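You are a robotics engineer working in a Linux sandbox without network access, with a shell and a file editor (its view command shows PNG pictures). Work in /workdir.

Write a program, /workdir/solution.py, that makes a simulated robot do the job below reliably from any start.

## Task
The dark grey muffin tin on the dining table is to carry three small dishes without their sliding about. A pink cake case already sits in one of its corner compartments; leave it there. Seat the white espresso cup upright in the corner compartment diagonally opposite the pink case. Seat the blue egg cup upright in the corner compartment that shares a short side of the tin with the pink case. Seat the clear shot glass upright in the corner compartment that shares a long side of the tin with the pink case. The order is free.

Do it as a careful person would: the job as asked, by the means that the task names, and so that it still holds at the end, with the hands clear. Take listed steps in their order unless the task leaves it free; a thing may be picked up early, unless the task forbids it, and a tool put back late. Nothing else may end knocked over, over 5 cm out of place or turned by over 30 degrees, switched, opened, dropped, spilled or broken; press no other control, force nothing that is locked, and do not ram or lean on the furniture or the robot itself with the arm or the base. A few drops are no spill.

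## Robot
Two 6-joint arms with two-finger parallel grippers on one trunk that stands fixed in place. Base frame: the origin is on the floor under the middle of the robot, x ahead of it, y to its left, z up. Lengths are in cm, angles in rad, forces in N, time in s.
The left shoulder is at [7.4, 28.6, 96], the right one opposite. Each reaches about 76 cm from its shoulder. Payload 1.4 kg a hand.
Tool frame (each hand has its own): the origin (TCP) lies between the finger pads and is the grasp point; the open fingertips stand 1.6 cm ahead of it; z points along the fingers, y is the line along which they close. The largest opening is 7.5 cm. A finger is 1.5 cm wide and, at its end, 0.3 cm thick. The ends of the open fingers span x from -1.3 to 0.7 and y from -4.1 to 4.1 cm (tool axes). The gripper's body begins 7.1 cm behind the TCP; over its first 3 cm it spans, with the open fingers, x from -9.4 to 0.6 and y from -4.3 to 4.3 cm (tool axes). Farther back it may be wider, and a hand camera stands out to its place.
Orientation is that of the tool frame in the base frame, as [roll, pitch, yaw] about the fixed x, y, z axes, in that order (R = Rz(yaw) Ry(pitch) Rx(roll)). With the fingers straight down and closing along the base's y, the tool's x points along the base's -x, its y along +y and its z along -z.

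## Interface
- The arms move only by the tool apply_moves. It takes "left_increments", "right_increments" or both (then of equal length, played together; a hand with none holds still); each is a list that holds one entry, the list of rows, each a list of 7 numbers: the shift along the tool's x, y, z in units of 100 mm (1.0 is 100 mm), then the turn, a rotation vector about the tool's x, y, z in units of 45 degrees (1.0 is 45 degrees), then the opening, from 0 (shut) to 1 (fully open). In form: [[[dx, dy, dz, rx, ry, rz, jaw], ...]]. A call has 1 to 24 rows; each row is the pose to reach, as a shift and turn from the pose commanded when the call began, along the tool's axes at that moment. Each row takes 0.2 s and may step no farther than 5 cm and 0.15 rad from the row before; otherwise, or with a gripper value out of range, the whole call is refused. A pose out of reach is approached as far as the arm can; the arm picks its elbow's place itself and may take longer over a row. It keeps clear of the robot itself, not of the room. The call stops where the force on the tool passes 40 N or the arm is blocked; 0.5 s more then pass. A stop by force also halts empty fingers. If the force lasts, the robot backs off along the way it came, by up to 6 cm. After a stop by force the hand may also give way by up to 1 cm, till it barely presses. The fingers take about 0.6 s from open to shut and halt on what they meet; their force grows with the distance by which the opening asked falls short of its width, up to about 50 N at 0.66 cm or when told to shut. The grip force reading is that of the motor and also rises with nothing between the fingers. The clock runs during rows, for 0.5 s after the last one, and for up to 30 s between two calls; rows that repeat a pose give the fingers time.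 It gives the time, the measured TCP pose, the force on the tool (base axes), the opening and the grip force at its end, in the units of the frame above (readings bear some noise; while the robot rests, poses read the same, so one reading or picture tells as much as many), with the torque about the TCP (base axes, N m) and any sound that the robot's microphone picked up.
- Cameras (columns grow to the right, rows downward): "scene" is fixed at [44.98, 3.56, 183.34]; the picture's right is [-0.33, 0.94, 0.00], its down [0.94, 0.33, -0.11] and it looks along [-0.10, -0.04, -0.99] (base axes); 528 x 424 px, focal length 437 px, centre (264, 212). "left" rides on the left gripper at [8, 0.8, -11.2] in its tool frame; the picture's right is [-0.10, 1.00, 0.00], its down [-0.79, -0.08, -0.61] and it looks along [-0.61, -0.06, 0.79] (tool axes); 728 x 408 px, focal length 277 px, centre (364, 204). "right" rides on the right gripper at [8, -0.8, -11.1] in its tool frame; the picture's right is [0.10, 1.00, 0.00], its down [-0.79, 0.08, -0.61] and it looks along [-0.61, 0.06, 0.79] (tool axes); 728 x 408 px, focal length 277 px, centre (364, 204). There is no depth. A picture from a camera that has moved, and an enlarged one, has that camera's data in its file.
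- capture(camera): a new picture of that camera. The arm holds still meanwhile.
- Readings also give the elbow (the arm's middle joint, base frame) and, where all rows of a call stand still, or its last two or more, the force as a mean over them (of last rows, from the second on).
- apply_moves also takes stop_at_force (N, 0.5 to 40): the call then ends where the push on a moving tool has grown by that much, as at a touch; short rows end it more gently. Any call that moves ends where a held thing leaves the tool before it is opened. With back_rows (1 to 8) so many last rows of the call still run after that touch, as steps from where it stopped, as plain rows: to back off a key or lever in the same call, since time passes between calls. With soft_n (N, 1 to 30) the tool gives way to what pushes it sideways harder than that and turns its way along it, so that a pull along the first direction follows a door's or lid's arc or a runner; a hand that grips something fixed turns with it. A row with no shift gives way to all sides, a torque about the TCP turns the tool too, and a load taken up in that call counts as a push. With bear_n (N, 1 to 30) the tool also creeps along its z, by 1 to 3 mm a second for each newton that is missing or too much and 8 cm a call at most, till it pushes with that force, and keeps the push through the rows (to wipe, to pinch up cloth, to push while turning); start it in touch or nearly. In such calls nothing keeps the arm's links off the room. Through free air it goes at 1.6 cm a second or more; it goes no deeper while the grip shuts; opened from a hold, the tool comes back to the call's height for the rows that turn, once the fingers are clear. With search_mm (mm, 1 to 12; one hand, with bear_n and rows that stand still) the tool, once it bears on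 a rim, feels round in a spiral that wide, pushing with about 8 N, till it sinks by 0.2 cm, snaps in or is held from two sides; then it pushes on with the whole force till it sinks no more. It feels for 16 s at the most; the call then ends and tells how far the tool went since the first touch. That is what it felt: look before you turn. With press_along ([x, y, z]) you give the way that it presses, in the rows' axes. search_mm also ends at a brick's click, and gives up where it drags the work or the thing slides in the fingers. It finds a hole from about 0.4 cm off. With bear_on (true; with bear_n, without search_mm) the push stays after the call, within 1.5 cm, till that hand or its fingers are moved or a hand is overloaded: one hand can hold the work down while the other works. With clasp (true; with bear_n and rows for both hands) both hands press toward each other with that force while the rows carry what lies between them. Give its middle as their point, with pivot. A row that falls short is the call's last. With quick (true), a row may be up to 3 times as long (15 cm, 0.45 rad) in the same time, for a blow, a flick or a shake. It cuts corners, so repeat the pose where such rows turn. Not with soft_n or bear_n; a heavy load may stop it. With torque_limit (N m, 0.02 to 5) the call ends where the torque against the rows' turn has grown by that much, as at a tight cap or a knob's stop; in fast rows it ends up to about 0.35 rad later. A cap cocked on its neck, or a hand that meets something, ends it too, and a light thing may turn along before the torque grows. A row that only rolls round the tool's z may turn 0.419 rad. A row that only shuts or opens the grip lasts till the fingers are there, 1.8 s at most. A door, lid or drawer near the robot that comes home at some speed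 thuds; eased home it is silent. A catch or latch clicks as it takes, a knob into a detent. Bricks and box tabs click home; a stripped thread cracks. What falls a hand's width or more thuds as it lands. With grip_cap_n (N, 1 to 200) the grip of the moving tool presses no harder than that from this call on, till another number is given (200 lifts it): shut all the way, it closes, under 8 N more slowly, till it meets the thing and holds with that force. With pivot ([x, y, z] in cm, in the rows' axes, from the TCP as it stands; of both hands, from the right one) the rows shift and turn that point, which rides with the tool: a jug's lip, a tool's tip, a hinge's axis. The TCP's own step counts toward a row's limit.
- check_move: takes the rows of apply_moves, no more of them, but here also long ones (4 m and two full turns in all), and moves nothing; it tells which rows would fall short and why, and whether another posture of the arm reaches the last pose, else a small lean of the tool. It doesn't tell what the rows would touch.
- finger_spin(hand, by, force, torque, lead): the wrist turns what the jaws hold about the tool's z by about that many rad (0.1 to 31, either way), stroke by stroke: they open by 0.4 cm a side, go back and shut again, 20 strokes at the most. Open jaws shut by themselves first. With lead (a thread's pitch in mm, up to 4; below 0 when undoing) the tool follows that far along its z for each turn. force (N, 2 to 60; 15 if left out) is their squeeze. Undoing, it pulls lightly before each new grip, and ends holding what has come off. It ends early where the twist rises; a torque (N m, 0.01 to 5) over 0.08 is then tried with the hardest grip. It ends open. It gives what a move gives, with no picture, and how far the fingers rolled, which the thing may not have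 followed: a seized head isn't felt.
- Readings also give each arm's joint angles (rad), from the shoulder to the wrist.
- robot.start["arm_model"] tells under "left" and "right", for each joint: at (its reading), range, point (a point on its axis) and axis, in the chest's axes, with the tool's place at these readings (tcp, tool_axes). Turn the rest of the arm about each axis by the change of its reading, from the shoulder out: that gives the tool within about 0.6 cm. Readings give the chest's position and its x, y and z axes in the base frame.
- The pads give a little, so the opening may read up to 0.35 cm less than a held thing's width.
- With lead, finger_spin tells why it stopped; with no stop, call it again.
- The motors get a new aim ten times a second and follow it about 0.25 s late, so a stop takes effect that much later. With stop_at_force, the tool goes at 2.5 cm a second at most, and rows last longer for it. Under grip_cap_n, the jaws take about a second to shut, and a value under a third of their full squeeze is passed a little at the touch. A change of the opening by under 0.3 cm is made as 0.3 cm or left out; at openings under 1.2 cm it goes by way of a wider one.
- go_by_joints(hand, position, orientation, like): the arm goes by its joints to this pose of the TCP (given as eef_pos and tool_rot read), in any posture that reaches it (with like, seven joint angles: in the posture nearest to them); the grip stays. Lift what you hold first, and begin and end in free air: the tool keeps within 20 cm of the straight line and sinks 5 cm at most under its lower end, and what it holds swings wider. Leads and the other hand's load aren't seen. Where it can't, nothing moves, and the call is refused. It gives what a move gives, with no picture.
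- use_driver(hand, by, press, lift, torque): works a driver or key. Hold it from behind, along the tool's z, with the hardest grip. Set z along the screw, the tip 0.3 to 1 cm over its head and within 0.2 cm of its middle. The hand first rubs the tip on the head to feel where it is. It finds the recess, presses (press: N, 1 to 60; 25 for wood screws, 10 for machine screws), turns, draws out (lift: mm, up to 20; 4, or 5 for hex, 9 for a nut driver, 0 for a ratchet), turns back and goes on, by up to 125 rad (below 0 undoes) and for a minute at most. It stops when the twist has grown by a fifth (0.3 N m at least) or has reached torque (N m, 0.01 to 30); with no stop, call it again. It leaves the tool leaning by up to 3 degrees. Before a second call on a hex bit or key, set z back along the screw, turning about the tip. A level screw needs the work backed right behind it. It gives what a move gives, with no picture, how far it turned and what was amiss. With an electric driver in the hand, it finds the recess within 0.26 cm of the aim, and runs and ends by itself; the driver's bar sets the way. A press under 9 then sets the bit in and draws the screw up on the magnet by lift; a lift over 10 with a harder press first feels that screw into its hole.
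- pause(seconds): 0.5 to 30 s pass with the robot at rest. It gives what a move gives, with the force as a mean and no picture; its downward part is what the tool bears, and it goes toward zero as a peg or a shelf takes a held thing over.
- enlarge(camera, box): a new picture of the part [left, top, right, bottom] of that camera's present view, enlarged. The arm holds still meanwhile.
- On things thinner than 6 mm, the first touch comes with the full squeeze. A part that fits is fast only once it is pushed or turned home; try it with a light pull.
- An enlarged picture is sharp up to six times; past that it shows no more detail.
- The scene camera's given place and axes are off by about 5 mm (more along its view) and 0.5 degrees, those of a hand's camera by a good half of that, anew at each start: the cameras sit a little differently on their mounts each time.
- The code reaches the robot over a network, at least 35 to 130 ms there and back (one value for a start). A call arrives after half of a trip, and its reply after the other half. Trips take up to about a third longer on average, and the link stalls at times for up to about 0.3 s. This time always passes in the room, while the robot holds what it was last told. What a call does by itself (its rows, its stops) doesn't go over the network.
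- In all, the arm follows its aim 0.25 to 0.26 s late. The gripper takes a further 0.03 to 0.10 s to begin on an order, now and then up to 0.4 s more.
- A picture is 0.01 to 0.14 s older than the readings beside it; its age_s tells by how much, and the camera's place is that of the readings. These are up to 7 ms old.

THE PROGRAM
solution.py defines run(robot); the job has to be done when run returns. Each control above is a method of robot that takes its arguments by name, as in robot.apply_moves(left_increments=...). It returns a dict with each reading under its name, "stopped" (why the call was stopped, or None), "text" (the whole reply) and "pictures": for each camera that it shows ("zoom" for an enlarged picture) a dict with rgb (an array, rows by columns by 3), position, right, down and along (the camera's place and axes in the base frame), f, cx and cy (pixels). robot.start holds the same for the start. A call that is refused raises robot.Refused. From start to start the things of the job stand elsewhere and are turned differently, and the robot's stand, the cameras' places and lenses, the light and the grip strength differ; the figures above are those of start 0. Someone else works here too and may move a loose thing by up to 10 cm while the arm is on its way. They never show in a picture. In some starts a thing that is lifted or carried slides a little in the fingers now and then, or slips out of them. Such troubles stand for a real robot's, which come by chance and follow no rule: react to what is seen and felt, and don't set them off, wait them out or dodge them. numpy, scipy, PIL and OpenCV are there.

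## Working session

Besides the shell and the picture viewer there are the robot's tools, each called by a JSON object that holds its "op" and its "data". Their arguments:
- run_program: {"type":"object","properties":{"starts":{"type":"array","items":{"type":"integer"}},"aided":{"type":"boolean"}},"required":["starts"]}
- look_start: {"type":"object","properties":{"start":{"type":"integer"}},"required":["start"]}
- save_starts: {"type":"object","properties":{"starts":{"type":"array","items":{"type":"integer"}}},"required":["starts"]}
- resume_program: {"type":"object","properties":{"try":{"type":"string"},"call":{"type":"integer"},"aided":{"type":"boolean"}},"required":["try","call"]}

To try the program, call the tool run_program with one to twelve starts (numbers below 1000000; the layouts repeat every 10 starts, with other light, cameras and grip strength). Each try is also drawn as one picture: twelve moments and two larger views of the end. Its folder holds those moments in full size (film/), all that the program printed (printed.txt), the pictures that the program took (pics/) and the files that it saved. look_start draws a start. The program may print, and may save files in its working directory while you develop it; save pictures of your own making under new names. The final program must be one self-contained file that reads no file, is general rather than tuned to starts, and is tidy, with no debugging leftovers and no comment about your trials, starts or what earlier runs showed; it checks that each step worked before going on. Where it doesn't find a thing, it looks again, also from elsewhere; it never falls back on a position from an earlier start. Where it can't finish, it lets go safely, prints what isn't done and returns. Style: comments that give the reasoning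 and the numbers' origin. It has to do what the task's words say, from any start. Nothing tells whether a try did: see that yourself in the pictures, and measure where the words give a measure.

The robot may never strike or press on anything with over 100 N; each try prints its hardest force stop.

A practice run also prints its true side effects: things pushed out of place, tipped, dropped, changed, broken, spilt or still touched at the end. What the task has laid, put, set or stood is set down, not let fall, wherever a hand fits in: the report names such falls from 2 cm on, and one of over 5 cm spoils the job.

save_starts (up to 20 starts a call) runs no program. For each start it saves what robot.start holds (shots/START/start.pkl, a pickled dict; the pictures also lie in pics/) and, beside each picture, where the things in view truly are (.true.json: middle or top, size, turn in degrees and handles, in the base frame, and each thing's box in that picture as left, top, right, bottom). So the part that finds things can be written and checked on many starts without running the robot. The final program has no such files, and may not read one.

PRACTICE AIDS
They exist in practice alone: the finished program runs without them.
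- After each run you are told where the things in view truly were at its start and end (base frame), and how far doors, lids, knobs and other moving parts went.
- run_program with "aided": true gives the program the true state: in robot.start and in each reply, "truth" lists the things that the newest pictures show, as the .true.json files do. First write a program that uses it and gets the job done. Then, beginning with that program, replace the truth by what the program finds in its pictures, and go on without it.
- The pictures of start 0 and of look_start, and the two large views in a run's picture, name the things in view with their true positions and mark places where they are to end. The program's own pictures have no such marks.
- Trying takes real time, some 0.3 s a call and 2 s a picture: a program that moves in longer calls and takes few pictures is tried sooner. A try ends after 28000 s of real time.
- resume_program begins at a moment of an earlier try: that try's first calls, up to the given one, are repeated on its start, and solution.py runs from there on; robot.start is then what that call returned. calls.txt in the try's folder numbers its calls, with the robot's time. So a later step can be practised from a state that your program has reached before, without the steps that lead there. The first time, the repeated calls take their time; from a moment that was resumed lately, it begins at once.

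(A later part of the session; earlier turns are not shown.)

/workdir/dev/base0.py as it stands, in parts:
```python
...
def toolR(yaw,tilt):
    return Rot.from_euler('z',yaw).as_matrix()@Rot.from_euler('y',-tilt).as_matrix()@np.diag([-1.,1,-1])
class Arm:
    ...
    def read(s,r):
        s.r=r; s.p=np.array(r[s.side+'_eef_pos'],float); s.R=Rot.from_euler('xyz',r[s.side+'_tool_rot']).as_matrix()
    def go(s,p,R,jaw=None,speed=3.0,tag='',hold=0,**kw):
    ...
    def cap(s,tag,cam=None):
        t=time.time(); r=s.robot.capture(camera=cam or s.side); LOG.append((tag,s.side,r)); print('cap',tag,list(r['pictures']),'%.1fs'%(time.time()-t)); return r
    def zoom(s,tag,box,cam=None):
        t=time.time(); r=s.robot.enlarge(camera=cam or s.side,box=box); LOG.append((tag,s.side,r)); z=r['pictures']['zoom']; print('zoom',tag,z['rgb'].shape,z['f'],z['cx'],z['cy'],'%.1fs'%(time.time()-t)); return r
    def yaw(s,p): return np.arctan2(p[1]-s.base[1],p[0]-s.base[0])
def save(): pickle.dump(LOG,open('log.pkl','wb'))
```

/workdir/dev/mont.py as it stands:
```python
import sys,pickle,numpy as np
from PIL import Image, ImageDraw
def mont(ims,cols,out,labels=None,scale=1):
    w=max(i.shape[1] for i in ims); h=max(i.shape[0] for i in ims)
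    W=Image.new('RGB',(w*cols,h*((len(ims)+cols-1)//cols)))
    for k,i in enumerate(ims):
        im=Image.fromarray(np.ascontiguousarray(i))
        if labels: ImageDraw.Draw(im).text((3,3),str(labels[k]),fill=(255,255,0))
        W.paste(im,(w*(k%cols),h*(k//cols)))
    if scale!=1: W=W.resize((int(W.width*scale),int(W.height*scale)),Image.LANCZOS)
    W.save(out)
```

View /workdir/v/a.png

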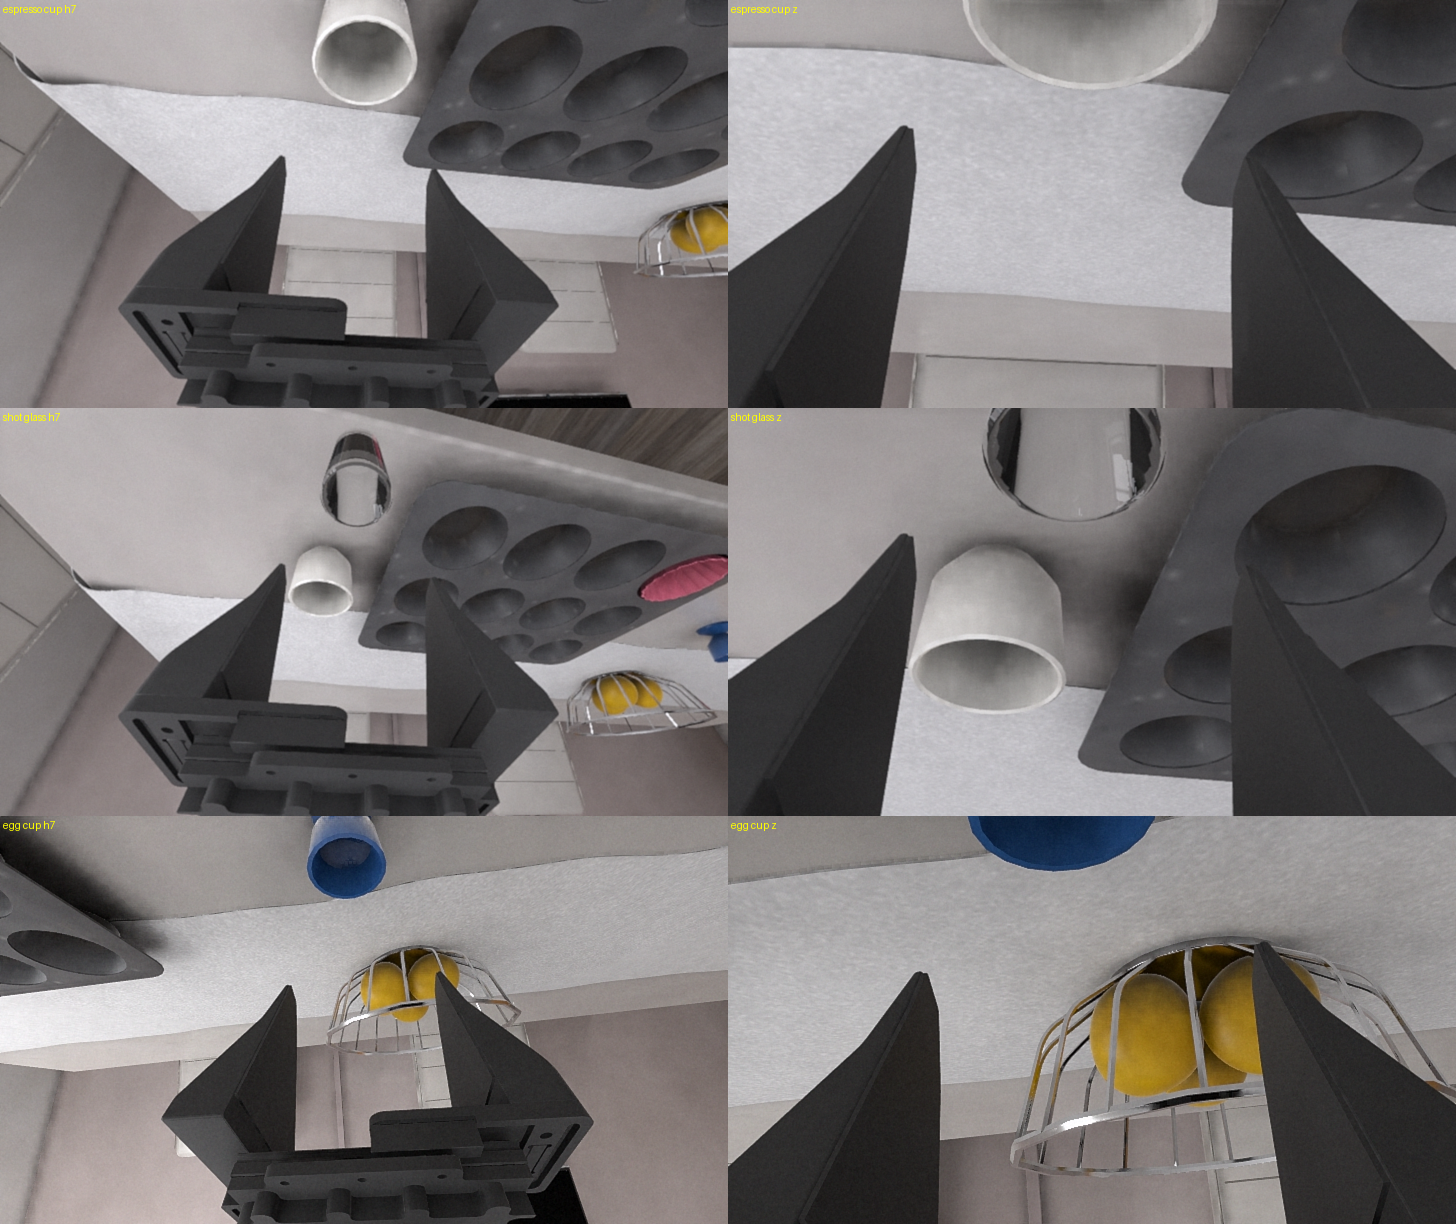

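View /workdir/v/b.png

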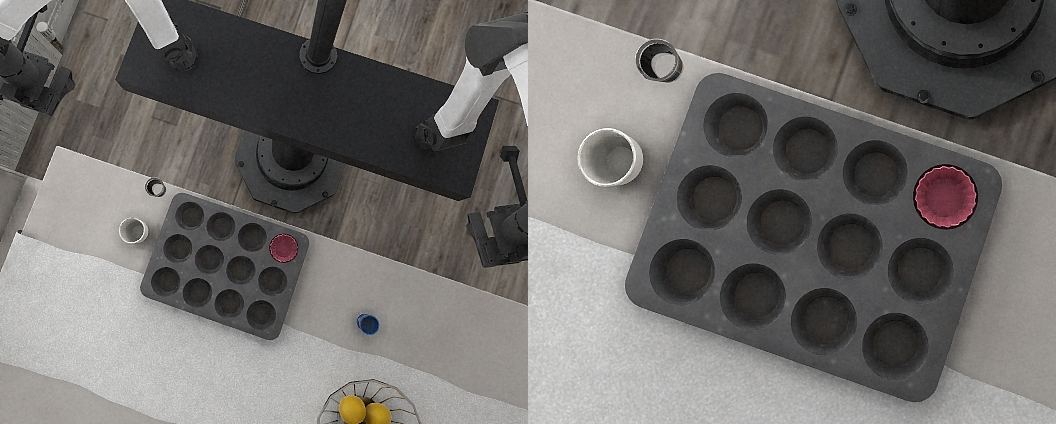

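```bash
cd /workdir; cat dev/base0.py > solution.py; cat >> solution.py <<'EOF'
def proj(p,X):
    d=np.array(X)-p['position']; z=d@p['along']; return p['cx']+p['f']*(d@p['right'])/z, p['cy']+p['f']*(d@p['down'])/z, p['f']/z
def run(robot):
    T={t['name']:t for t in robot.start['truth'] if 'centre' in t}
    L,Rr=Arm(robot,'left'),Arm(robot,'right')
    try:
        L.go([25,42,100],toolR(0.5,0.2),tag='Lpark')
        sc=L.cap('scene','scene')['pictures']['scene']
        for name,h in [('muffin tin',22),('espresso cup',7),('shot glass',7),('egg cup',7)]:
            u,v,s=proj(sc,T[name]['centre']); L.zoom('scene '+name,[u-h*s,v-h*s,u+h*s,v+h*s],'scene')
        for name,A,top in [('espresso cup',Rr,81.5),('shot glass',Rr,81.5),('egg cup',L,80.8)]:
            c=np.array(T[name]['centre']); c[2]=top
            for tilt,back,up in [(10,9,0),(35,9,0),(35,4,0),(50,4,1)]:
                if name=='shot glass' and tilt>35: continue
                R=toolR(A.yaw(c),np.radians(tilt))
                tag=f'{name} t{tilt} b{back}'
                A.go(c-back*R[:,2]+[0,0,up],R,tag=tag); p=A.cap(tag)['pictures'][A.side]
                u,v,s=proj(p,T[name]['centre']); A.zoom(tag+' z',[u-5.5*s,v-5.5*s,u+5.5*s,v+5.5*s])
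            A.go(c-12*R[:,2],R,tag=name+' up')
        Rr.go([25,-42,100],toolR(-0.5,0.2),tag='Rpark')
        c=np.array(T['muffin tin']['centre'])
        for p,tilt in [([45,5,97],0),([50,5,93],20),([57.3,7,88],35),([57.3,7,84],35)]:
            L.go(p,toolR(L.yaw(p),np.radians(tilt)),tag='tin'); L.cap(f'tin {p} {tilt}')
        L.go([25,42,100],toolR(0.5,0.2),tag='Lpark')
        for p,tilt in [([45,-10,97],0),([57.3,-17,89],30),([57.3,-17,84],30),([40.7,-17,89],15),([40.7,-17,85],15)]:
            Rr.go(p,toolR(Rr.yaw(p),np.radians(tilt)),tag='tin'); Rr.cap(f'tin {p} {tilt}')
    finally: save()
EOF
```

```text
(no output)
```

{"op": "run_program", "data": {"starts": [0], "aided": true}}

```text
start 0: the program ran to its end; ended at 46 s after 62 calls; force stops 0; side effects: none; picture: runs/004_start0/film.png
truly, at the start (base frame, cm): espresso cup middle [48.4, -28.3, 78.8], turned -71.0 degrees; muffin tin top [57.3, -17.0, 76.5], turned -90.0 degrees; egg cup middle [51.1, 31.4, 78.4], turned -68.0 degrees; muffin tin top [57.3, 7.0, 76.5], turned -90.0 degrees; shot glass middle [36.9, -27.0, 78.8], turned 161.0 degrees; muffin tin top [40.7, -17.0, 76.4], turned -90.0 degrees; cake case middle [40.7, 7.0, 78.1], turned -90.0 degrees; muffin tin middle [49.0, -5.0, 77.7], turned -90.0 degrees
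truly, at the end (base frame, cm): espresso cup middle [48.4, -28.3, 78.8], turned -71.0 degrees; muffin tin top [57.3, -17.0, 76.5], turned -90.0 degrees; egg cup middle [51.1, 31.4, 78.4], turned -68.0 degrees; muffin tin top [57.3, 7.0, 76.5], turned -90.0 degrees; shot glass middle [36.9, -27.0, 78.8], turned 161.0 degrees; muffin tin top [40.7, -17.0, 76.4], turned -90.0 degrees; muffin tin middle [49.0, -5.0, 77.7], turned -90.0 degrees; cake case middle [40.7, 7.0, 78.1], turned -90.0 degrees
5.94 31.24 88.17] err [ 0.05  0.16 -0.22] rot [-0.2  0.5  0.3] F [5.7, -0.3, 0.7] gap 7.49 0.1 None [] 4.5s
cap egg cup t35 b9 ['left'] 0.9s
zoom egg cup t35 b9 z (408, 728, 3) 797.8 377.3 498.2 0.8s
egg cup t35 b4 t 22.3 cmd [48.81 31.33 84.08] err [-0.27  0.08 -0.1 ] rot [-0.1  0.5  0.2] F [-5.6, -0.1, 0.3] gap 7.49 0.0 None [] 2.0s
cap egg cup t35 b4 ['left'] 0.7s
zoom egg cup t35 b4 z (408, 728, 3) 663.7 373.6 389.3 0.7s
egg cup t50 b4 t 23.5 cmd [48.04 31.3  84.37] err [ 0.04  0.06 -0.29] rot [-0.1  0.7  0.1] F [3.6, 0.2, -1.3] gap 7.49 0.0 None [] 2.7s
cap egg cup t50 b4 ['left'] 0.9s
zoom egg cup t50 b4 z (408, 728, 3) 632.2 376.6 426.0 0.9s
egg cup up t 24.8 cmd [41.91 31.11 88.51] err [ 0.51  0.07 -0.  ] rot [-0.  -0.5  0.1] F [5.5, 0.0, -2.3] gap 7.49 0.1 None [] 3.1s
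Rpark t 26.7 cmd [ 25. -42. 100.] err [ 0.04  0.21 -0.09] rot [ 0.3 -0.2  0.1] F [-2.8, 3.1, -4.6] gap 7.49 0.0 None [] 4.3s
tin t 29.4 cmd [45.  5. 97.] err [-0.25  3.05 -0.56] rot [-1.9 -6.5  4.2] F [-1.5, 1.2, 0.7] gap 7.49 0.0 None [] 7.0s
cap tin [45, 5, 97] 0 ['left'] 0.9s
tin t 30.8 cmd [50.  5. 93.] err [-0.43  3.11 -1.54] rot [-0.9 -4.2  3.9] F [-4.1, 0.9, -2.1] gap 7.49 0.0 None [] 2.9s
cap tin [50, 5, 93] 20 ['left'] 1.8s
tin t 32.2 cmd [57.3  7.  88. ] err [0.48 3.44 0.97] rot [-1.9 -6.3  3.8] F [-5.1, 2.2, 1.2] gap 7.49 0.0 None [] 4.0s
cap tin [57.3, 7, 88] 35 ['left'] 1.0s
tin t 33.2 cmd [57.3  7.  84. ] err [0.92 3.33 0.96] rot [-1.7 -6.2  4. ] F [-0.3, 0.5, 2.2] gap 7.49 0.1 None [] 2.7s
cap tin [57.3, 7, 84] 35 ['left'] 1.0s
Lpark t 37.3 cmd [ 25.  42. 100.] err [-2.9   1.59 -4.39] rot [-1.3 -5.5  4.1] F [-0.1, -2.9, -3.7] gap 7.49 0.1 None [] 11.2s
tin t 40.4 cmd [ 45. -10.  97.] err [-2.08 -3.62  0.26] rot [ 0.  -1.9 -6.3] F [-10.6, -5.7, -4.5] gap 7.49 0.1 None [] 9.0s
cap tin [45, -10, 97] 0 ['right'] 1.0s
tin t 42.3 cmd [ 57.3 -17.   89. ] err [-2.66 -4.46  0.38] rot [-0.1 -0.9 -5.9] F [0.3, 0.0, -0.1] gap 7.49 0.1 None [] 4.0s
cap tin [57.3, -17, 89] 30 ['right'] 0.8s
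tin t 43.3 cmd [ 57.3 -17.   84. ] err [-2.27 -4.41  1.15] rot [ 0.1 -1.7 -6. ] F [-0.4, 1.3, 1.8] gap 7.49 0.0 None [] 2.7s
cap tin [57.3, -17, 84] 30 ['right'] 0.9s
tin t 45.1 cmd [ 40.7 -17.   89. ] err [-2.42 -2.88 -0.06] rot [ 0.2 -1.8 -5.8] F [1.0, 0.4, -0.5] gap 7.49 0.0 None [] 4.2s
cap tin [40.7, -17, 89] 15 ['right'] 0.8s
tin t 46.1 cmd [ 40.7 -17.   85. ] err [-2.37 -2.81  0.52] rot [ 0.3 -2.  -5.8] F [1.1, 0.0, 2.5] gap 7.49 0.1 None [] 2.7s
cap tin [40.7, -17, 85] 15 ['right'] 0.9s
```

```bash
cd /workdir; grep -v '^cap\|^zoom' runs/004_start0/printed.txt | cut -c1-150 | head -16; python3 -c "
import sys; sys.path.insert(0,'dev')
from mont import *
L=pickle.load(open('runs/004_start0/log.pkl','rb'))
r=[r for t,s,r in L if t=='tin'][0]; print(r['text'][:600]); print([ (k,r[k]) for k in r if 'joint' in k])
P=[(t,p) for t,s,r in L for p in r['pictures'].values()]
sel=[x for x in P if x[0].endswith(' z')]
mont([p['rgb'][:,160:568] for t,p in sel],4,'v/a.png',[t for t,p in sel])
sel=[x for x in P if x[0].startswith('scene ')]
mont([p['rgb'] for t,p in sel],4,'v/b.png',scale=0.75)
"
```

```text
Lpark t 3.2 cmd [ 25.  42. 100.] err [-0.41 -0.25 -0.24] rot [-0.   0.7  0.2] F [-3.1, -3.1, -3.6] gap 7.49 0.1 None [] 5.7s
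espresso cup t10 b9 t 6.2 cmd [ 46.84 -28.36  90.36] err [-0.23  0.02  0.23] rot [0.5 0.1 0.3] F [-8.9, -0.4, -1.2] gap 7.49 0.1 None [] 5.8s
espresso cup t35 b9 t 7.6 cmd [ 43.24 -28.51  88.87] err [ 0.12 -0.05 -0.05] rot [-0.   0.4 -0.1] F [4.1, 0.3, 0.2] gap 7.49 0.0 None [] 3.6s
espresso cup t35 b4 t 8.7 cmd [ 46.11 -28.39  84.78] err [-0.53 -0.06  0.01] rot [-0.1  0.7 -0.1] F [-4.3, -1.8, 0.9] gap 7.49 0.0 None [] 2.6s
espresso cup t50 b4 t 9.9 cmd [ 45.34 -28.42  85.07] err [ 0.01 -0.01 -0.26] rot [-0.1  0.5 -0. ] F [4.9, 0.4, -1.0] gap 7.49 0.0 None [] 2.5s
espresso cup up t 11.2 cmd [ 39.21 -28.67  89.21] err [ 0.36 -0.03  0.13] rot [-0.  -0.7 -0.2] F [5.0, 0.0, -1.5] gap 7.49 0.1 None [] 2.6s
shot glass t10 b9 t 13.1 cmd [ 35.34 -27.15  90.36] err [-0.15 -0.14  0.04] rot [ 0.1 -0.2 -0.2] F [-4.6, 0.2, -2.7] gap 7.49 0.0 None [] 4.3s
shot glass t35 b9 t 14.6 cmd [ 31.76 -27.5   88.87] err [0.27 0.04 0.08] rot [ 0.1  0.1 -0.2] F [3.4, -0.1, 1.0] gap 7.49 0.0 None [] 3.3s
shot glass t35 b4 t 15.7 cmd [ 34.62 -27.22  84.78] err [0.13 0.06 0.34] rot [ 0.1 -0.4 -0.1] F [-0.3, -0.1, 3.7] gap 7.49 0.0 None [] 3.0s
shot glass up t 16.9 cmd [ 30.05 -27.67  91.33] err [-0.12 -0.02 -0.23] rot [ 0.1  0.2 -0.2] F [0.8, 0.6, -2.6] gap 7.49 0.0 None [] 3.0s
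egg cup t10 b9 t 19.6 cmd [49.54 31.35 89.66] err [-0.09  0.08  0.12] rot [ 0.1 -0.6  0.6] F [-10.6, -0.6, -1.7] gap 7.49 0.0 None [] 5.9s
egg cup t35 b9 t 21.2 cmd [45.94 31.24 88.17] err [ 0.05  0.16 -0.22] rot [-0.2  0.5  0.3] F [5.7, -0.3, 0.7] gap 7.49 0.1 None [] 4.5s
egg cup t35 b4 t 22.3 cmd [48.81 31.33 84.08] err [-0.27  0.08 -0.1 ] rot [-0.1  0.5  0.2] F [-5.6, -0.1, 0.3] gap 7.49 0.0 None [] 2.0s
egg cup t50 b4 t 23.5 cmd [48.04 31.3  84.37] err [ 0.04  0.06 -0.29] rot [-0.1  0.7  0.1] F [3.6, 0.2, -1.3] gap 7.49 0.0 None [] 2.7s
egg cup up t 24.8 cmd [41.91 31.11 88.51] err [ 0.51  0.07 -0.  ] rot [-0.  -0.5  0.1] F [5.5, 0.0, -2.3] gap 7.49 0.1 None [] 3.1s
Rpark t 26.7 cmd [ 25. -42. 100.] err [ 0.04  0.21 -0.09] rot [ 0.3 -0.2  0.1] F [-2.8, 3.1, -4.6] gap 7.49 0.0 None [] 4.3s
time: 29.4
left_eef_pos: [44.75, 8.05, 96.44]
left_tool_rot: [3.112, 0.114, 2.643]
left_force: [-1.5, 1.2, 0.7]
left_moment: [0.0, -0.07, 0.08]
left_finger_gap: 7.49
left_grip_force: 0.0
left_joint angles: [0.525, 0.873, 0.0, 0.623, 1.532, 1.604, 0.026]
left_elbow: [25.21, 18.79, 112.98]
left hand out of reach, approached as far as the arm can: row 9 (row 9: joint 4 at its end (1 is at the shoulder); short by 0.4 cm and 0.017 rad)
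right_eef_pos: [25.04, -41.79, 99.88]
right_tool_rot: [3.135, 0.197, 2.643]
right_force: [-0.9, 1.7, -2.2]
right_moment: [0.01, -0.03, -0.03]
right_finger_gap: 7.49

[('left_joint angles', [0.525, 0.873, 0.0, 0.623, 1.532, 1.604, 0.026]), ('right_joint angles', [-0.557, -0.194, 0.0, 1.909, 1.23, 1.552, -0.058]), ("left joints allow a turn about the tool's z of", [2.094, -2.094])]
```

View /workdir/v/a.png

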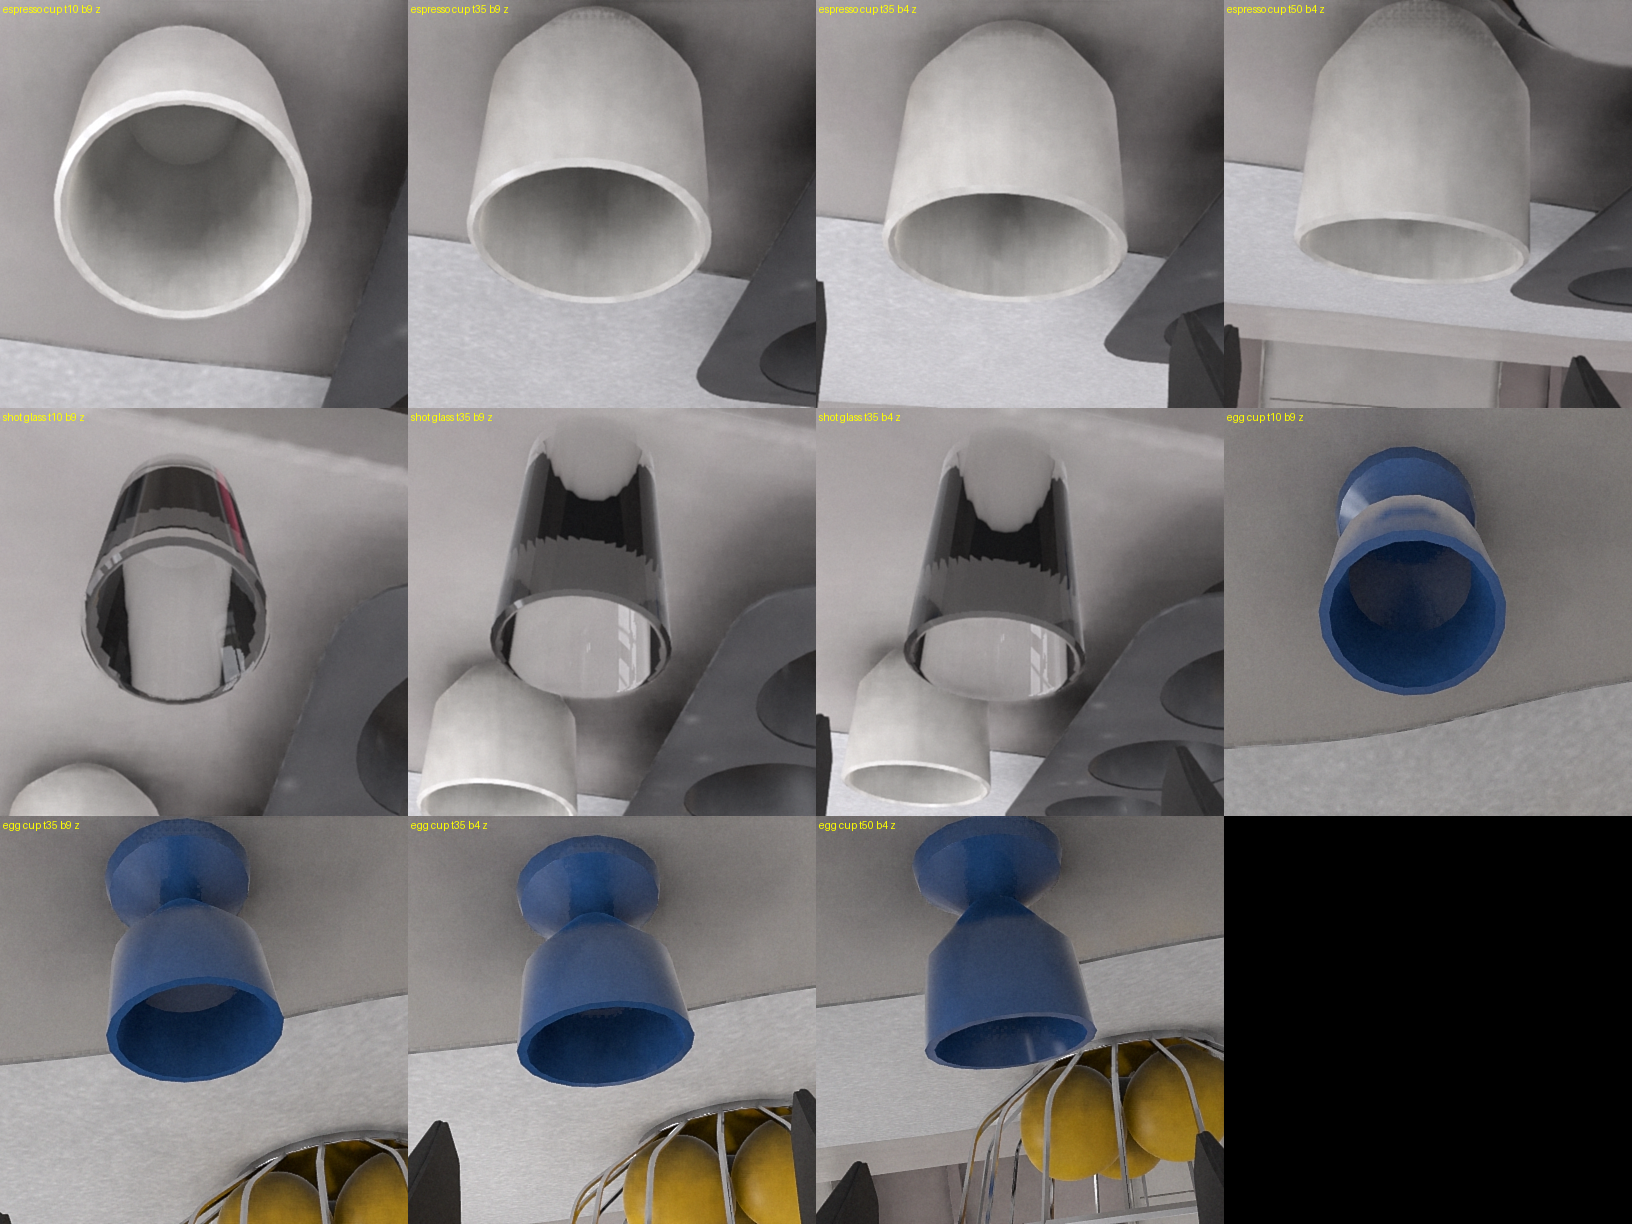

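View /workdir/v/b.png

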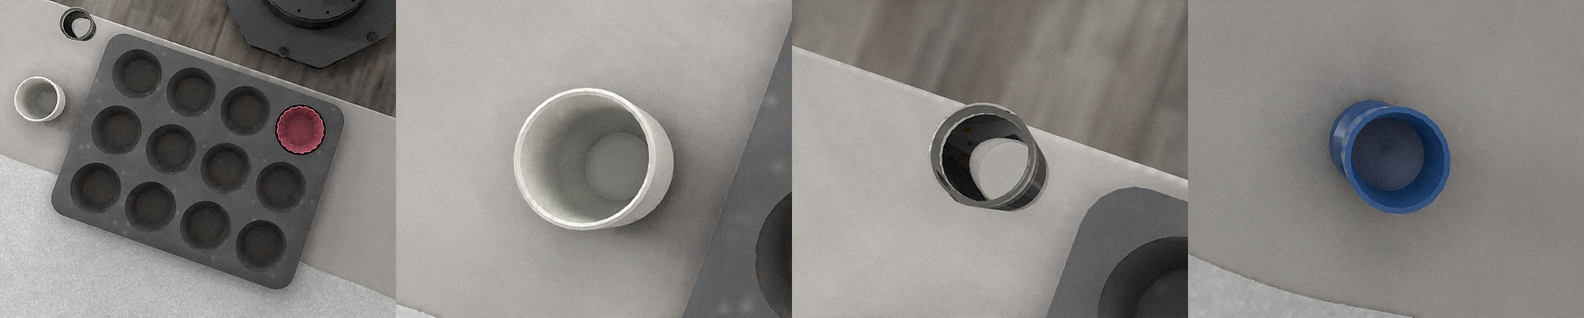

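```bash
cd /workdir; cat > dev/vis0.py <<'EOF'
import numpy as np, cv2, pickle
from scipy.spatial.transform import Rotation as Rot
from scipy.optimize import least_squares
from scipy.ndimage import map_coordinates
def rv(v): return Rot.from_rotvec(v).as_matrix()
class View:
    def __init__(s,p):
        s.rgb=p['rgb']; s.C=np.array(p['position'],float)
        M=np.array([p['right'],p['down'],p['along']],float).T; u,_,vt=np.linalg.svd(M); s.R=u@vt
        s.f,s.cx,s.cy=p['f'],p['cx'],p['cy']; s.h,s.w=s.rgb.shape[:2]
        s.L=np.log(s.rgb.astype(np.float32)+12)
    def proj(s,X,C=None,R=None):
        d=(X-(s.C if C is None else C))@(s.R if R is None else R); z=np.maximum(d[...,2:],1e-3)
        return d[...,:2]/z*s.f+[s.cx-.5,s.cy-.5]
def circle(c,r,n=36):
    a=np.arange(n)*2*np.pi/n; u=np.c_[np.cos(a),np.sin(a),0*a]
    return np.array(c)+r*u, np.c_[-np.sin(a),np.cos(a),0*a], u
def tinmodel(r=3.3,px=8.3,py=8.0,hx=13.25,hy=17.5,cr=2.5,n=28):
    P,T,U=[],[],[]
    for i in (-1,0,1):
        for j in (-1.5,-.5,.5,1.5):
            if (i,j)==(-1,1.5): continue
            p,t,u=circle([i*px,j*py,0],r,n); P.append(p);T.append(t);U.append(u)
    nh=sum(map(len,P))
    for sx in (-1,1):
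        y=np.linspace(-14,14,24); P.append(np.c_[0*y+sx*hx,y,0*y]); U.append(np.tile([sx,0,0],(24,1))); T.append(np.tile([0,sx,0],(24,1)))
        x=np.linspace(-10,10,18); P.append(np.c_[x,0*x+sx*hy,0*x]); U.append(np.tile([0,sx,0],(18,1))); T.append(np.tile([-sx,0,0],(18,1)))
    return np.vstack(P),np.vstack(T).astype(float),np.vstack(U).astype(float),nh
def normals(v,X,T,U,C,R):
    p=v.proj(X,C,R); t=v.proj(X+.01*T,C,R)-p; n=np.c_[t[:,1],-t[:,0]]; n/=np.linalg.norm(n,axis=1,keepdims=True)+1e-12
    o=v.proj(X+.01*U,C,R)-p; n*=np.sign((n*o).sum(1))[:,None]
    return p,n
def samp(im,p): return map_coordinates(im,[p[...,1],p[...,0]],order=1,mode='nearest')
def edges(g,p,n,reach,pol=1):
    s=np.arange(-reach,reach+.01,.5); t=np.c_[-n[:,1],n[:,0]]
    q=p[:,None]+s[None,:,None]*n[:,None]
    pr=sum(samp(g,q+k*t[:,None]) for k in (-1,0,1))/3
    d=pr[:,2:]-pr[:,:-2]; s=s[1:-1]; d=d*pol if pol else abs(d)
    k=np.argmax(d*(1-.5*(s/reach)**2),1).clip(1,len(s)-2); i=np.arange(len(p))
    a,b,c=d[i,k-1],d[i,k],d[i,k+1]; off=np.clip((a-c)/(2*(a-2*b+c)-1e-9),-1,1)*.5
    return p+n*(s[k]+off)[:,None],b
def draw(v,pts,col=(0,255,0),im=None,z=1):
    im=cv2.resize(v.rgb,None,fx=z,fy=z,interpolation=cv2.INTER_CUBIC) if im is None else im
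    for p in pts:
        if abs(p).max()<5000: cv2.circle(im,(int((p[0]+.5)*z*8-4),int((p[1]+.5)*z*8-4)),8,col,-1,cv2.LINE_AA,3)
    return im
def fingermask(side):
    m=np.ones((408,728),np.uint8)
    poly={'right':[(285,150),(290,175),(280,290),(350,295),(350,335),(422,338),(424,175),(433,164),(470,205),(565,303),(510,365),(510,408),(170,408),(112,300),(165,238),(250,185)],
          'left':[(289,164),(300,180),(300,335),(368,333),(368,295),(445,290),(432,175),(437,150),(480,190),(550,238),(600,300),(550,408),(215,408),(155,303),(250,205)]}[side]
    cv2.fillPoly(m,[np.array(poly)],0); return cv2.erode(m,np.ones((13,13)))
EOF
cat > dev/t1.py <<'EOF'
import sys; sys.path.insert(0,'dev')
from vis0 import *; from mont import mont
L=pickle.load(open(sys.argv[1]+'/log.pkl','rb'))
tin=np.array([49,-5,79.35])
ims=[];lab=[]
for tag,side,r in L:
    for cam,p in r['pictures'].items():
        if cam not in('left','right'): continue
        v=View(p); tcp=np.array(r[side+'_eef_pos']); TR=Rot.from_euler('xyz',r[side+'_tool_rot']).as_matrix()
        X,T,U,nh=tinmodel(); X=X+tin
        mask=fingermask(side); g=v.L.mean(2)
        def pose(x): D=rv(x[:3]); return tcp+x[3:6]+D@(v.C-tcp), D@v.R
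        def inside(p): 
            ok=(p[:,0]>3)&(p[:,0]<v.w-4)&(p[:,1]>3)&(p[:,1]<v.h-4); ok[ok]=mask[p[ok,1].astype(int),p[ok,0].astype(int)]>0; return ok
        gs=cv2.GaussianBlur(g,(0,0),2); gx,gy=cv2.Sobel(gs,-1,1,0)/8,cv2.Sobel(gs,-1,0,1)/8; m=np.hypot(gx,gy)+.006; gx/=m; gy/=m
        p0,n0=normals(v,X,T,U,v.C,v.R)
        if inside(p0).sum()<70: continue
        def score(x):
            p=v.proj(X,*pose(x)); ok=inside(p); q=p[ok].round().astype(int)
            return (gx[q[:,1],q[:,0]]*n0[ok,0]+gy[q[:,1],q[:,0]]*n0[ok,1]).sum()
        rng=np.random.default_rng(0); sd=np.r_[[.04]*3,[.5]*3]; mu=np.zeros(6); cov=np.diag(sd**2)
        for it in range(10):
            S=rng.multivariate_normal(mu,cov,600); sc=np.array([score(x) for x in S]); e=S[np.argsort(-sc)[:40]]; mu=e.mean(0); cov=np.cov(e.T)*1.3
        x=np.r_[mu,0,0,0]
        sel=np.arange(len(X))<nh
        def model(x): return X+U*np.where(sel,x[6],np.where(abs(U[:,0])>.5,x[7],x[8]))[:,None]
        for reach in (6,4,3,2,2):
            p,n=normals(v,model(x),T,U,*pose(x)); ok=inside(p); e,w=edges(cv2.GaussianBlur(g,(0,0),.8),p,n,reach); ok&=w>.012
            f=lambda x:((v.proj(model(x)[ok],*pose(x))-e[ok])*n[ok]).sum(1)
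            s=least_squares(lambda x:np.r_[f(x),x[6:]*3],x,loss='cauchy',f_scale=.6); x=s.x
        res=f(x)
        print(f'{tag:28s} n={ok.sum():3d} med={np.median(abs(res)):.2f} rot(tool)',np.round(np.degrees(TR.T@x[:3]),1),'dp(base)',np.round(x[3:6],2),'geom',np.round(x[6:],2))
        ims.append(draw(v,v.proj(model(x),*pose(x)))); lab.append(tag)
mont(ims[-8:],2,'v/a.png',lab[-8:])
EOF
python3 dev/t1.py runs/004_start0
```

```text
Traceback (most recent call last):
  File "/workdir/dev/t1.py", line 9, in <module>
    v=View(p); tcp=np.array(r[side+'_eef_pos']); TR=Rot.from_euler('xyz',r[side+'_tool_rot']).as_matrix()
                            ~^^^^^^^^^^^^^^^^^
KeyError: 'right_eef_pos'
```

View /workdir/v/a.png

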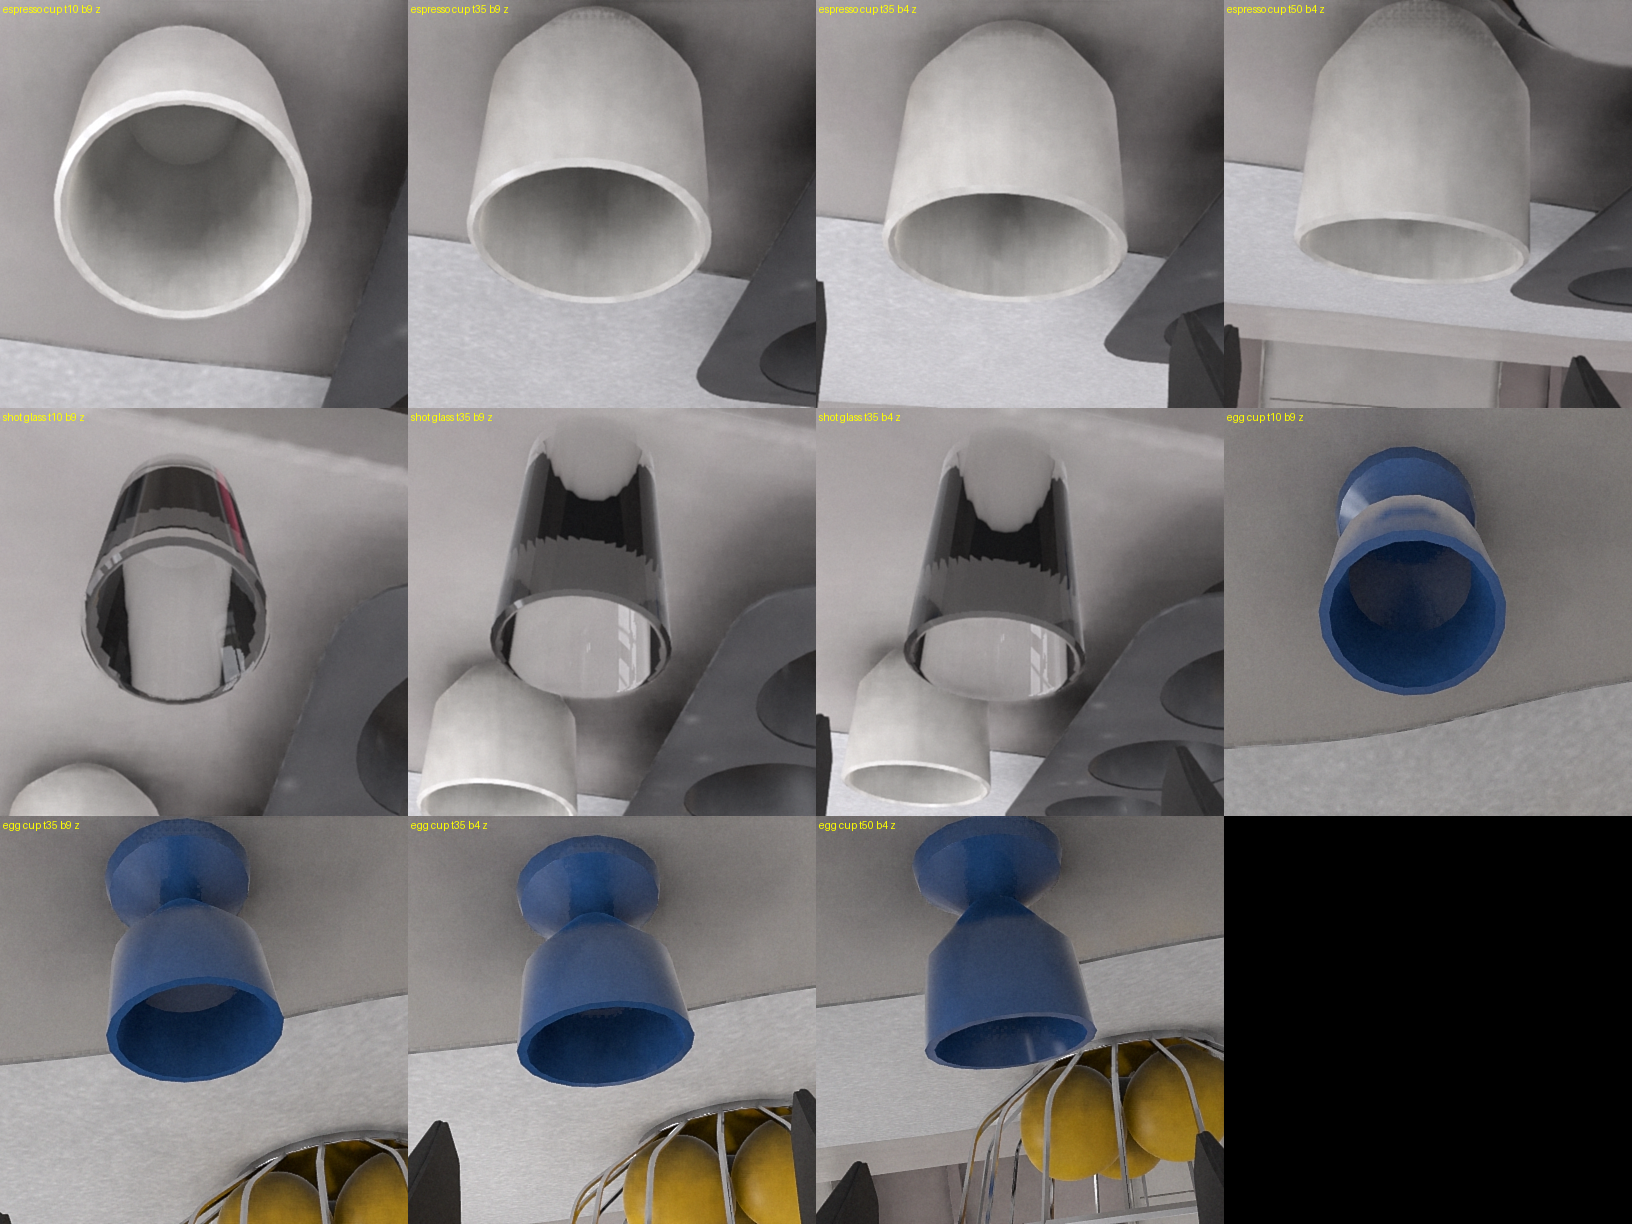

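```bash
cd /workdir; python3 - <<'EOF'
import re
s=open('dev/t1.py').read()
s=s.replace("v=View(p); tcp=np.array(r[side+'_eef_pos']); TR=Rot.from_euler('xyz',r[side+'_tool_rot']).as_matrix()",
"v=View(p); TR=v.R@MNT[side][1].T; tcp=v.C-TR@MNT[side][0]")
s=s.replace("ims=[];lab=[]","""ims=[];lab=[]
st=pickle.load(open('shots/0/start.pkl','rb')); MNT={}
for side in('left','right'):
    v=View(st['pictures'][side]); R=Rot.from_euler('xyz',st[side+'_tool_rot']).as_matrix(); MNT[side]=(R.T@(v.C-st[side+'_eef_pos']),R.T@v.R)""")
s=s.replace("mont(ims[-8:],2,'v/a.png',lab[-8:])","mont(ims[-9:],3,'v/a.png',lab[-9:],scale=.7)")
open('dev/t1.py','w').write(s)
EOF
python3 dev/t1.py runs/004_start0; python3 -c "
import pickle
L=pickle.load(open('runs/004_start0/log.pkl','rb'))
print([list(r) for t,s,r in L if r['pictures']][0])"
```

```text
espresso cup t10 b9          n=268 med=0.15 rot(tool) [-2.5 -2.7 -0.5] dp(base) [0.52 0.19 0.18] geom [ 0.19 -0.26 -0.05]
espresso cup t35 b9          n=273 med=0.13 rot(tool) [-2.  -2.5 -0.7] dp(base) [0.3  0.25 0.85] geom [ 0.19 -0.35 -0.  ]
espresso cup t35 b4          n=235 med=0.12 rot(tool) [-2.  -2.5 -0.7] dp(base) [0.27 0.2  0.87] geom [ 0.19 -0.39  0.04]
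espresso cup t50 b4          n=241 med=0.15 rot(tool) [-1.8 -2.4 -0.9] dp(base) [0.03 0.2  1.19] geom [ 0.19 -0.5   0.12]
shot glass t10 b9            n=249 med=0.18 rot(tool) [-2.3 -2.8 -0.4] dp(base) [0.51 0.44 0.21] geom [ 0.19  0.6  -0.07]
shot glass t35 b9            n=327 med=0.20 rot(tool) [-2.  -2.7 -0.8] dp(base) [0.39 0.49 0.81] geom [ 0.18  0.87 -0.07]
shot glass t35 b4            n=295 med=0.19 rot(tool) [-2.1 -2.6 -0.8] dp(base) [0.32 0.46 0.9 ] geom [ 0.18  0.51 -0.02]
egg cup t10 b9               n= 96 med=0.08 rot(tool) [-0.9 -3.6  3.5] dp(base) [0.46 0.07 0.33] geom [ 0.19 -0.18  0.48]
egg cup t35 b9               n= 99 med=0.30 rot(tool) [-2.6 -2.9  2.6] dp(base) [-1.59  0.93  2.53] geom [ 0.16 -0.03  0.67]
egg cup t35 b4               n= 71 med=0.30 rot(tool) [-1.3 -2.2  3.1] dp(base) [ 0.29 -0.02  1.42] geom [-0.03 -0.38  0.44]
tin [45, 5, 97] 0            n=297 med=0.13 rot(tool) [-0.8 -4.7  3.3] dp(base) [ 0.57 -1.09  0.5 ] geom [ 0.18 -0.05 -0.04]
tin [50, 5, 93] 20           n=279 med=0.12 rot(tool) [-0.6 -3.5  3.6] dp(base) [ 0.15 -1.04  0.61] geom [ 0.19 -0.22 -0.08]
tin [57.3, 7, 88] 35         n=142 med=0.08 rot(tool) [-0.6 -3.5  3.4] dp(base) [ 0.04 -0.75  1.27] geom [ 0.19 -0.19 -0.13]
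tin [57.3, 7, 84] 35         n=163 med=0.10 rot(tool) [-0.6 -3.4  3.4] dp(base) [ 0.   -0.79  1.24] geom [ 0.19 -0.21 -0.01]
tin [45, -10, 97] 0          n=286 med=0.16 rot(tool) [-2.4 -2.6 -0.2] dp(base) [ 0.36  0.59 -0.12] geom [ 0.17 -0.05 -0.1 ]
tin [57.3, -17, 89] 30       n=177 med=0.10 rot(tool) [-2.1 -2.2 -0.8] dp(base) [0.29 0.35 0.63] geom [ 0.2  -0.24 -0.02]
tin [57.3, -17, 84] 30       n=182 med=0.12 rot(tool) [-2.1 -2.2 -0.8] dp(base) [0.25 0.35 0.72] geom [ 0.2  -0.28 -0.01]
tin [40.7, -17, 89] 15       n=264 med=0.20 rot(tool) [-2.3 -2.6 -0.5] dp(base) [0.33 0.55 0.37] geom [ 0.2   0.19 -0.05]
tin [40.7, -17, 85] 15       n=247 med=0.22 rot(tool) [-2.2 -2.6 -0.4] dp(base) [0.3  0.49 0.44] geom [ 0.2   0.42 -0.04]
['stopped', 'text', 'taken', 'truth', 'pictures']
```

View /workdir/v/a.png

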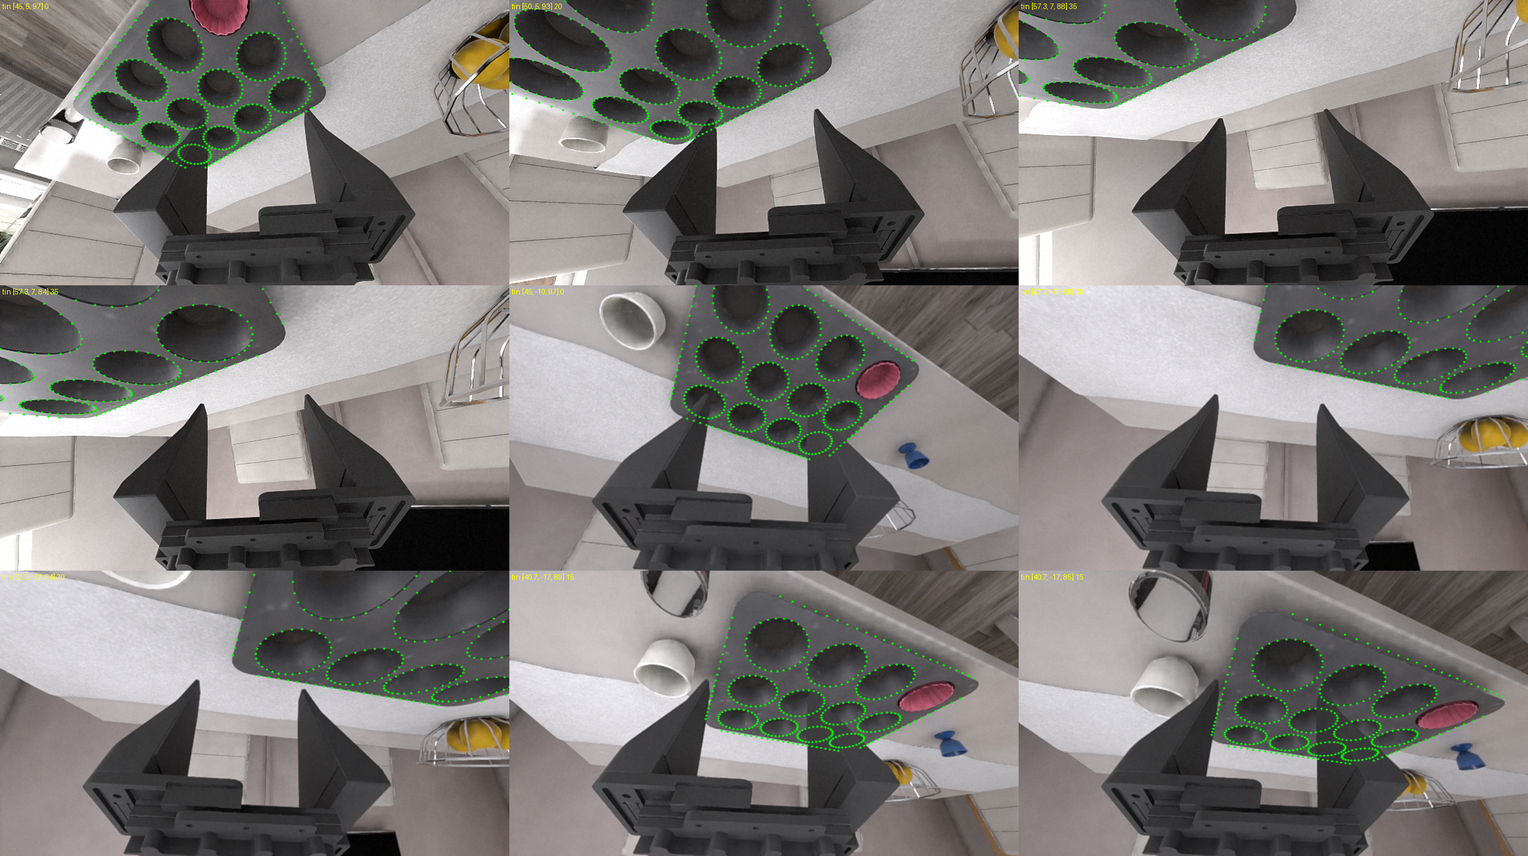

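```bash
cd /workdir; cat dev/base0.py > solution.py; cat >> solution.py <<'EOF'
def run(robot):
    L,Rr=Arm(robot,'left'),Arm(robot,'right')
    rng=np.random.default_rng(1); out=[]
    try:
        for A,c,tilt in [(Rr,[50,-22,92],32),(L,[42,26,92],32)]:
            c=np.array(c,float); R=toolR(A.yaw(c),np.radians(tilt))
            out.append((A.side,A.cp,A.cR,A.p,A.R,A.r[A.side+'_joint angles'],0))
            A.go(c,R); out.append((A.side,A.cp,A.cR,A.p,A.R,A.r[A.side+'_joint angles'],3))
            p=c.copy()
            for k in range(30):
                amp=[3,.4,.4][k%3]
                p=(c if k%3==0 else p)+rng.uniform(-1,1,3)*amp
                A.go(p,R,speed=0.8,hold=1); out.append((A.side,A.cp,A.cR,A.p,A.R,A.r[A.side+'_joint angles'],.8))
            r=robot.pause(seconds=3); A.read(r); out.append((A.side,A.cp,A.cR,A.p,A.R,A.r[A.side+'_joint angles'],-1))
            A.go([25,A.base[1]*1.4,100],toolR(0,0.3))
    finally: pickle.dump((robot.start['arm_model'],out),open('moves.pkl','wb'))
EOF
```

```text
(no output)
```

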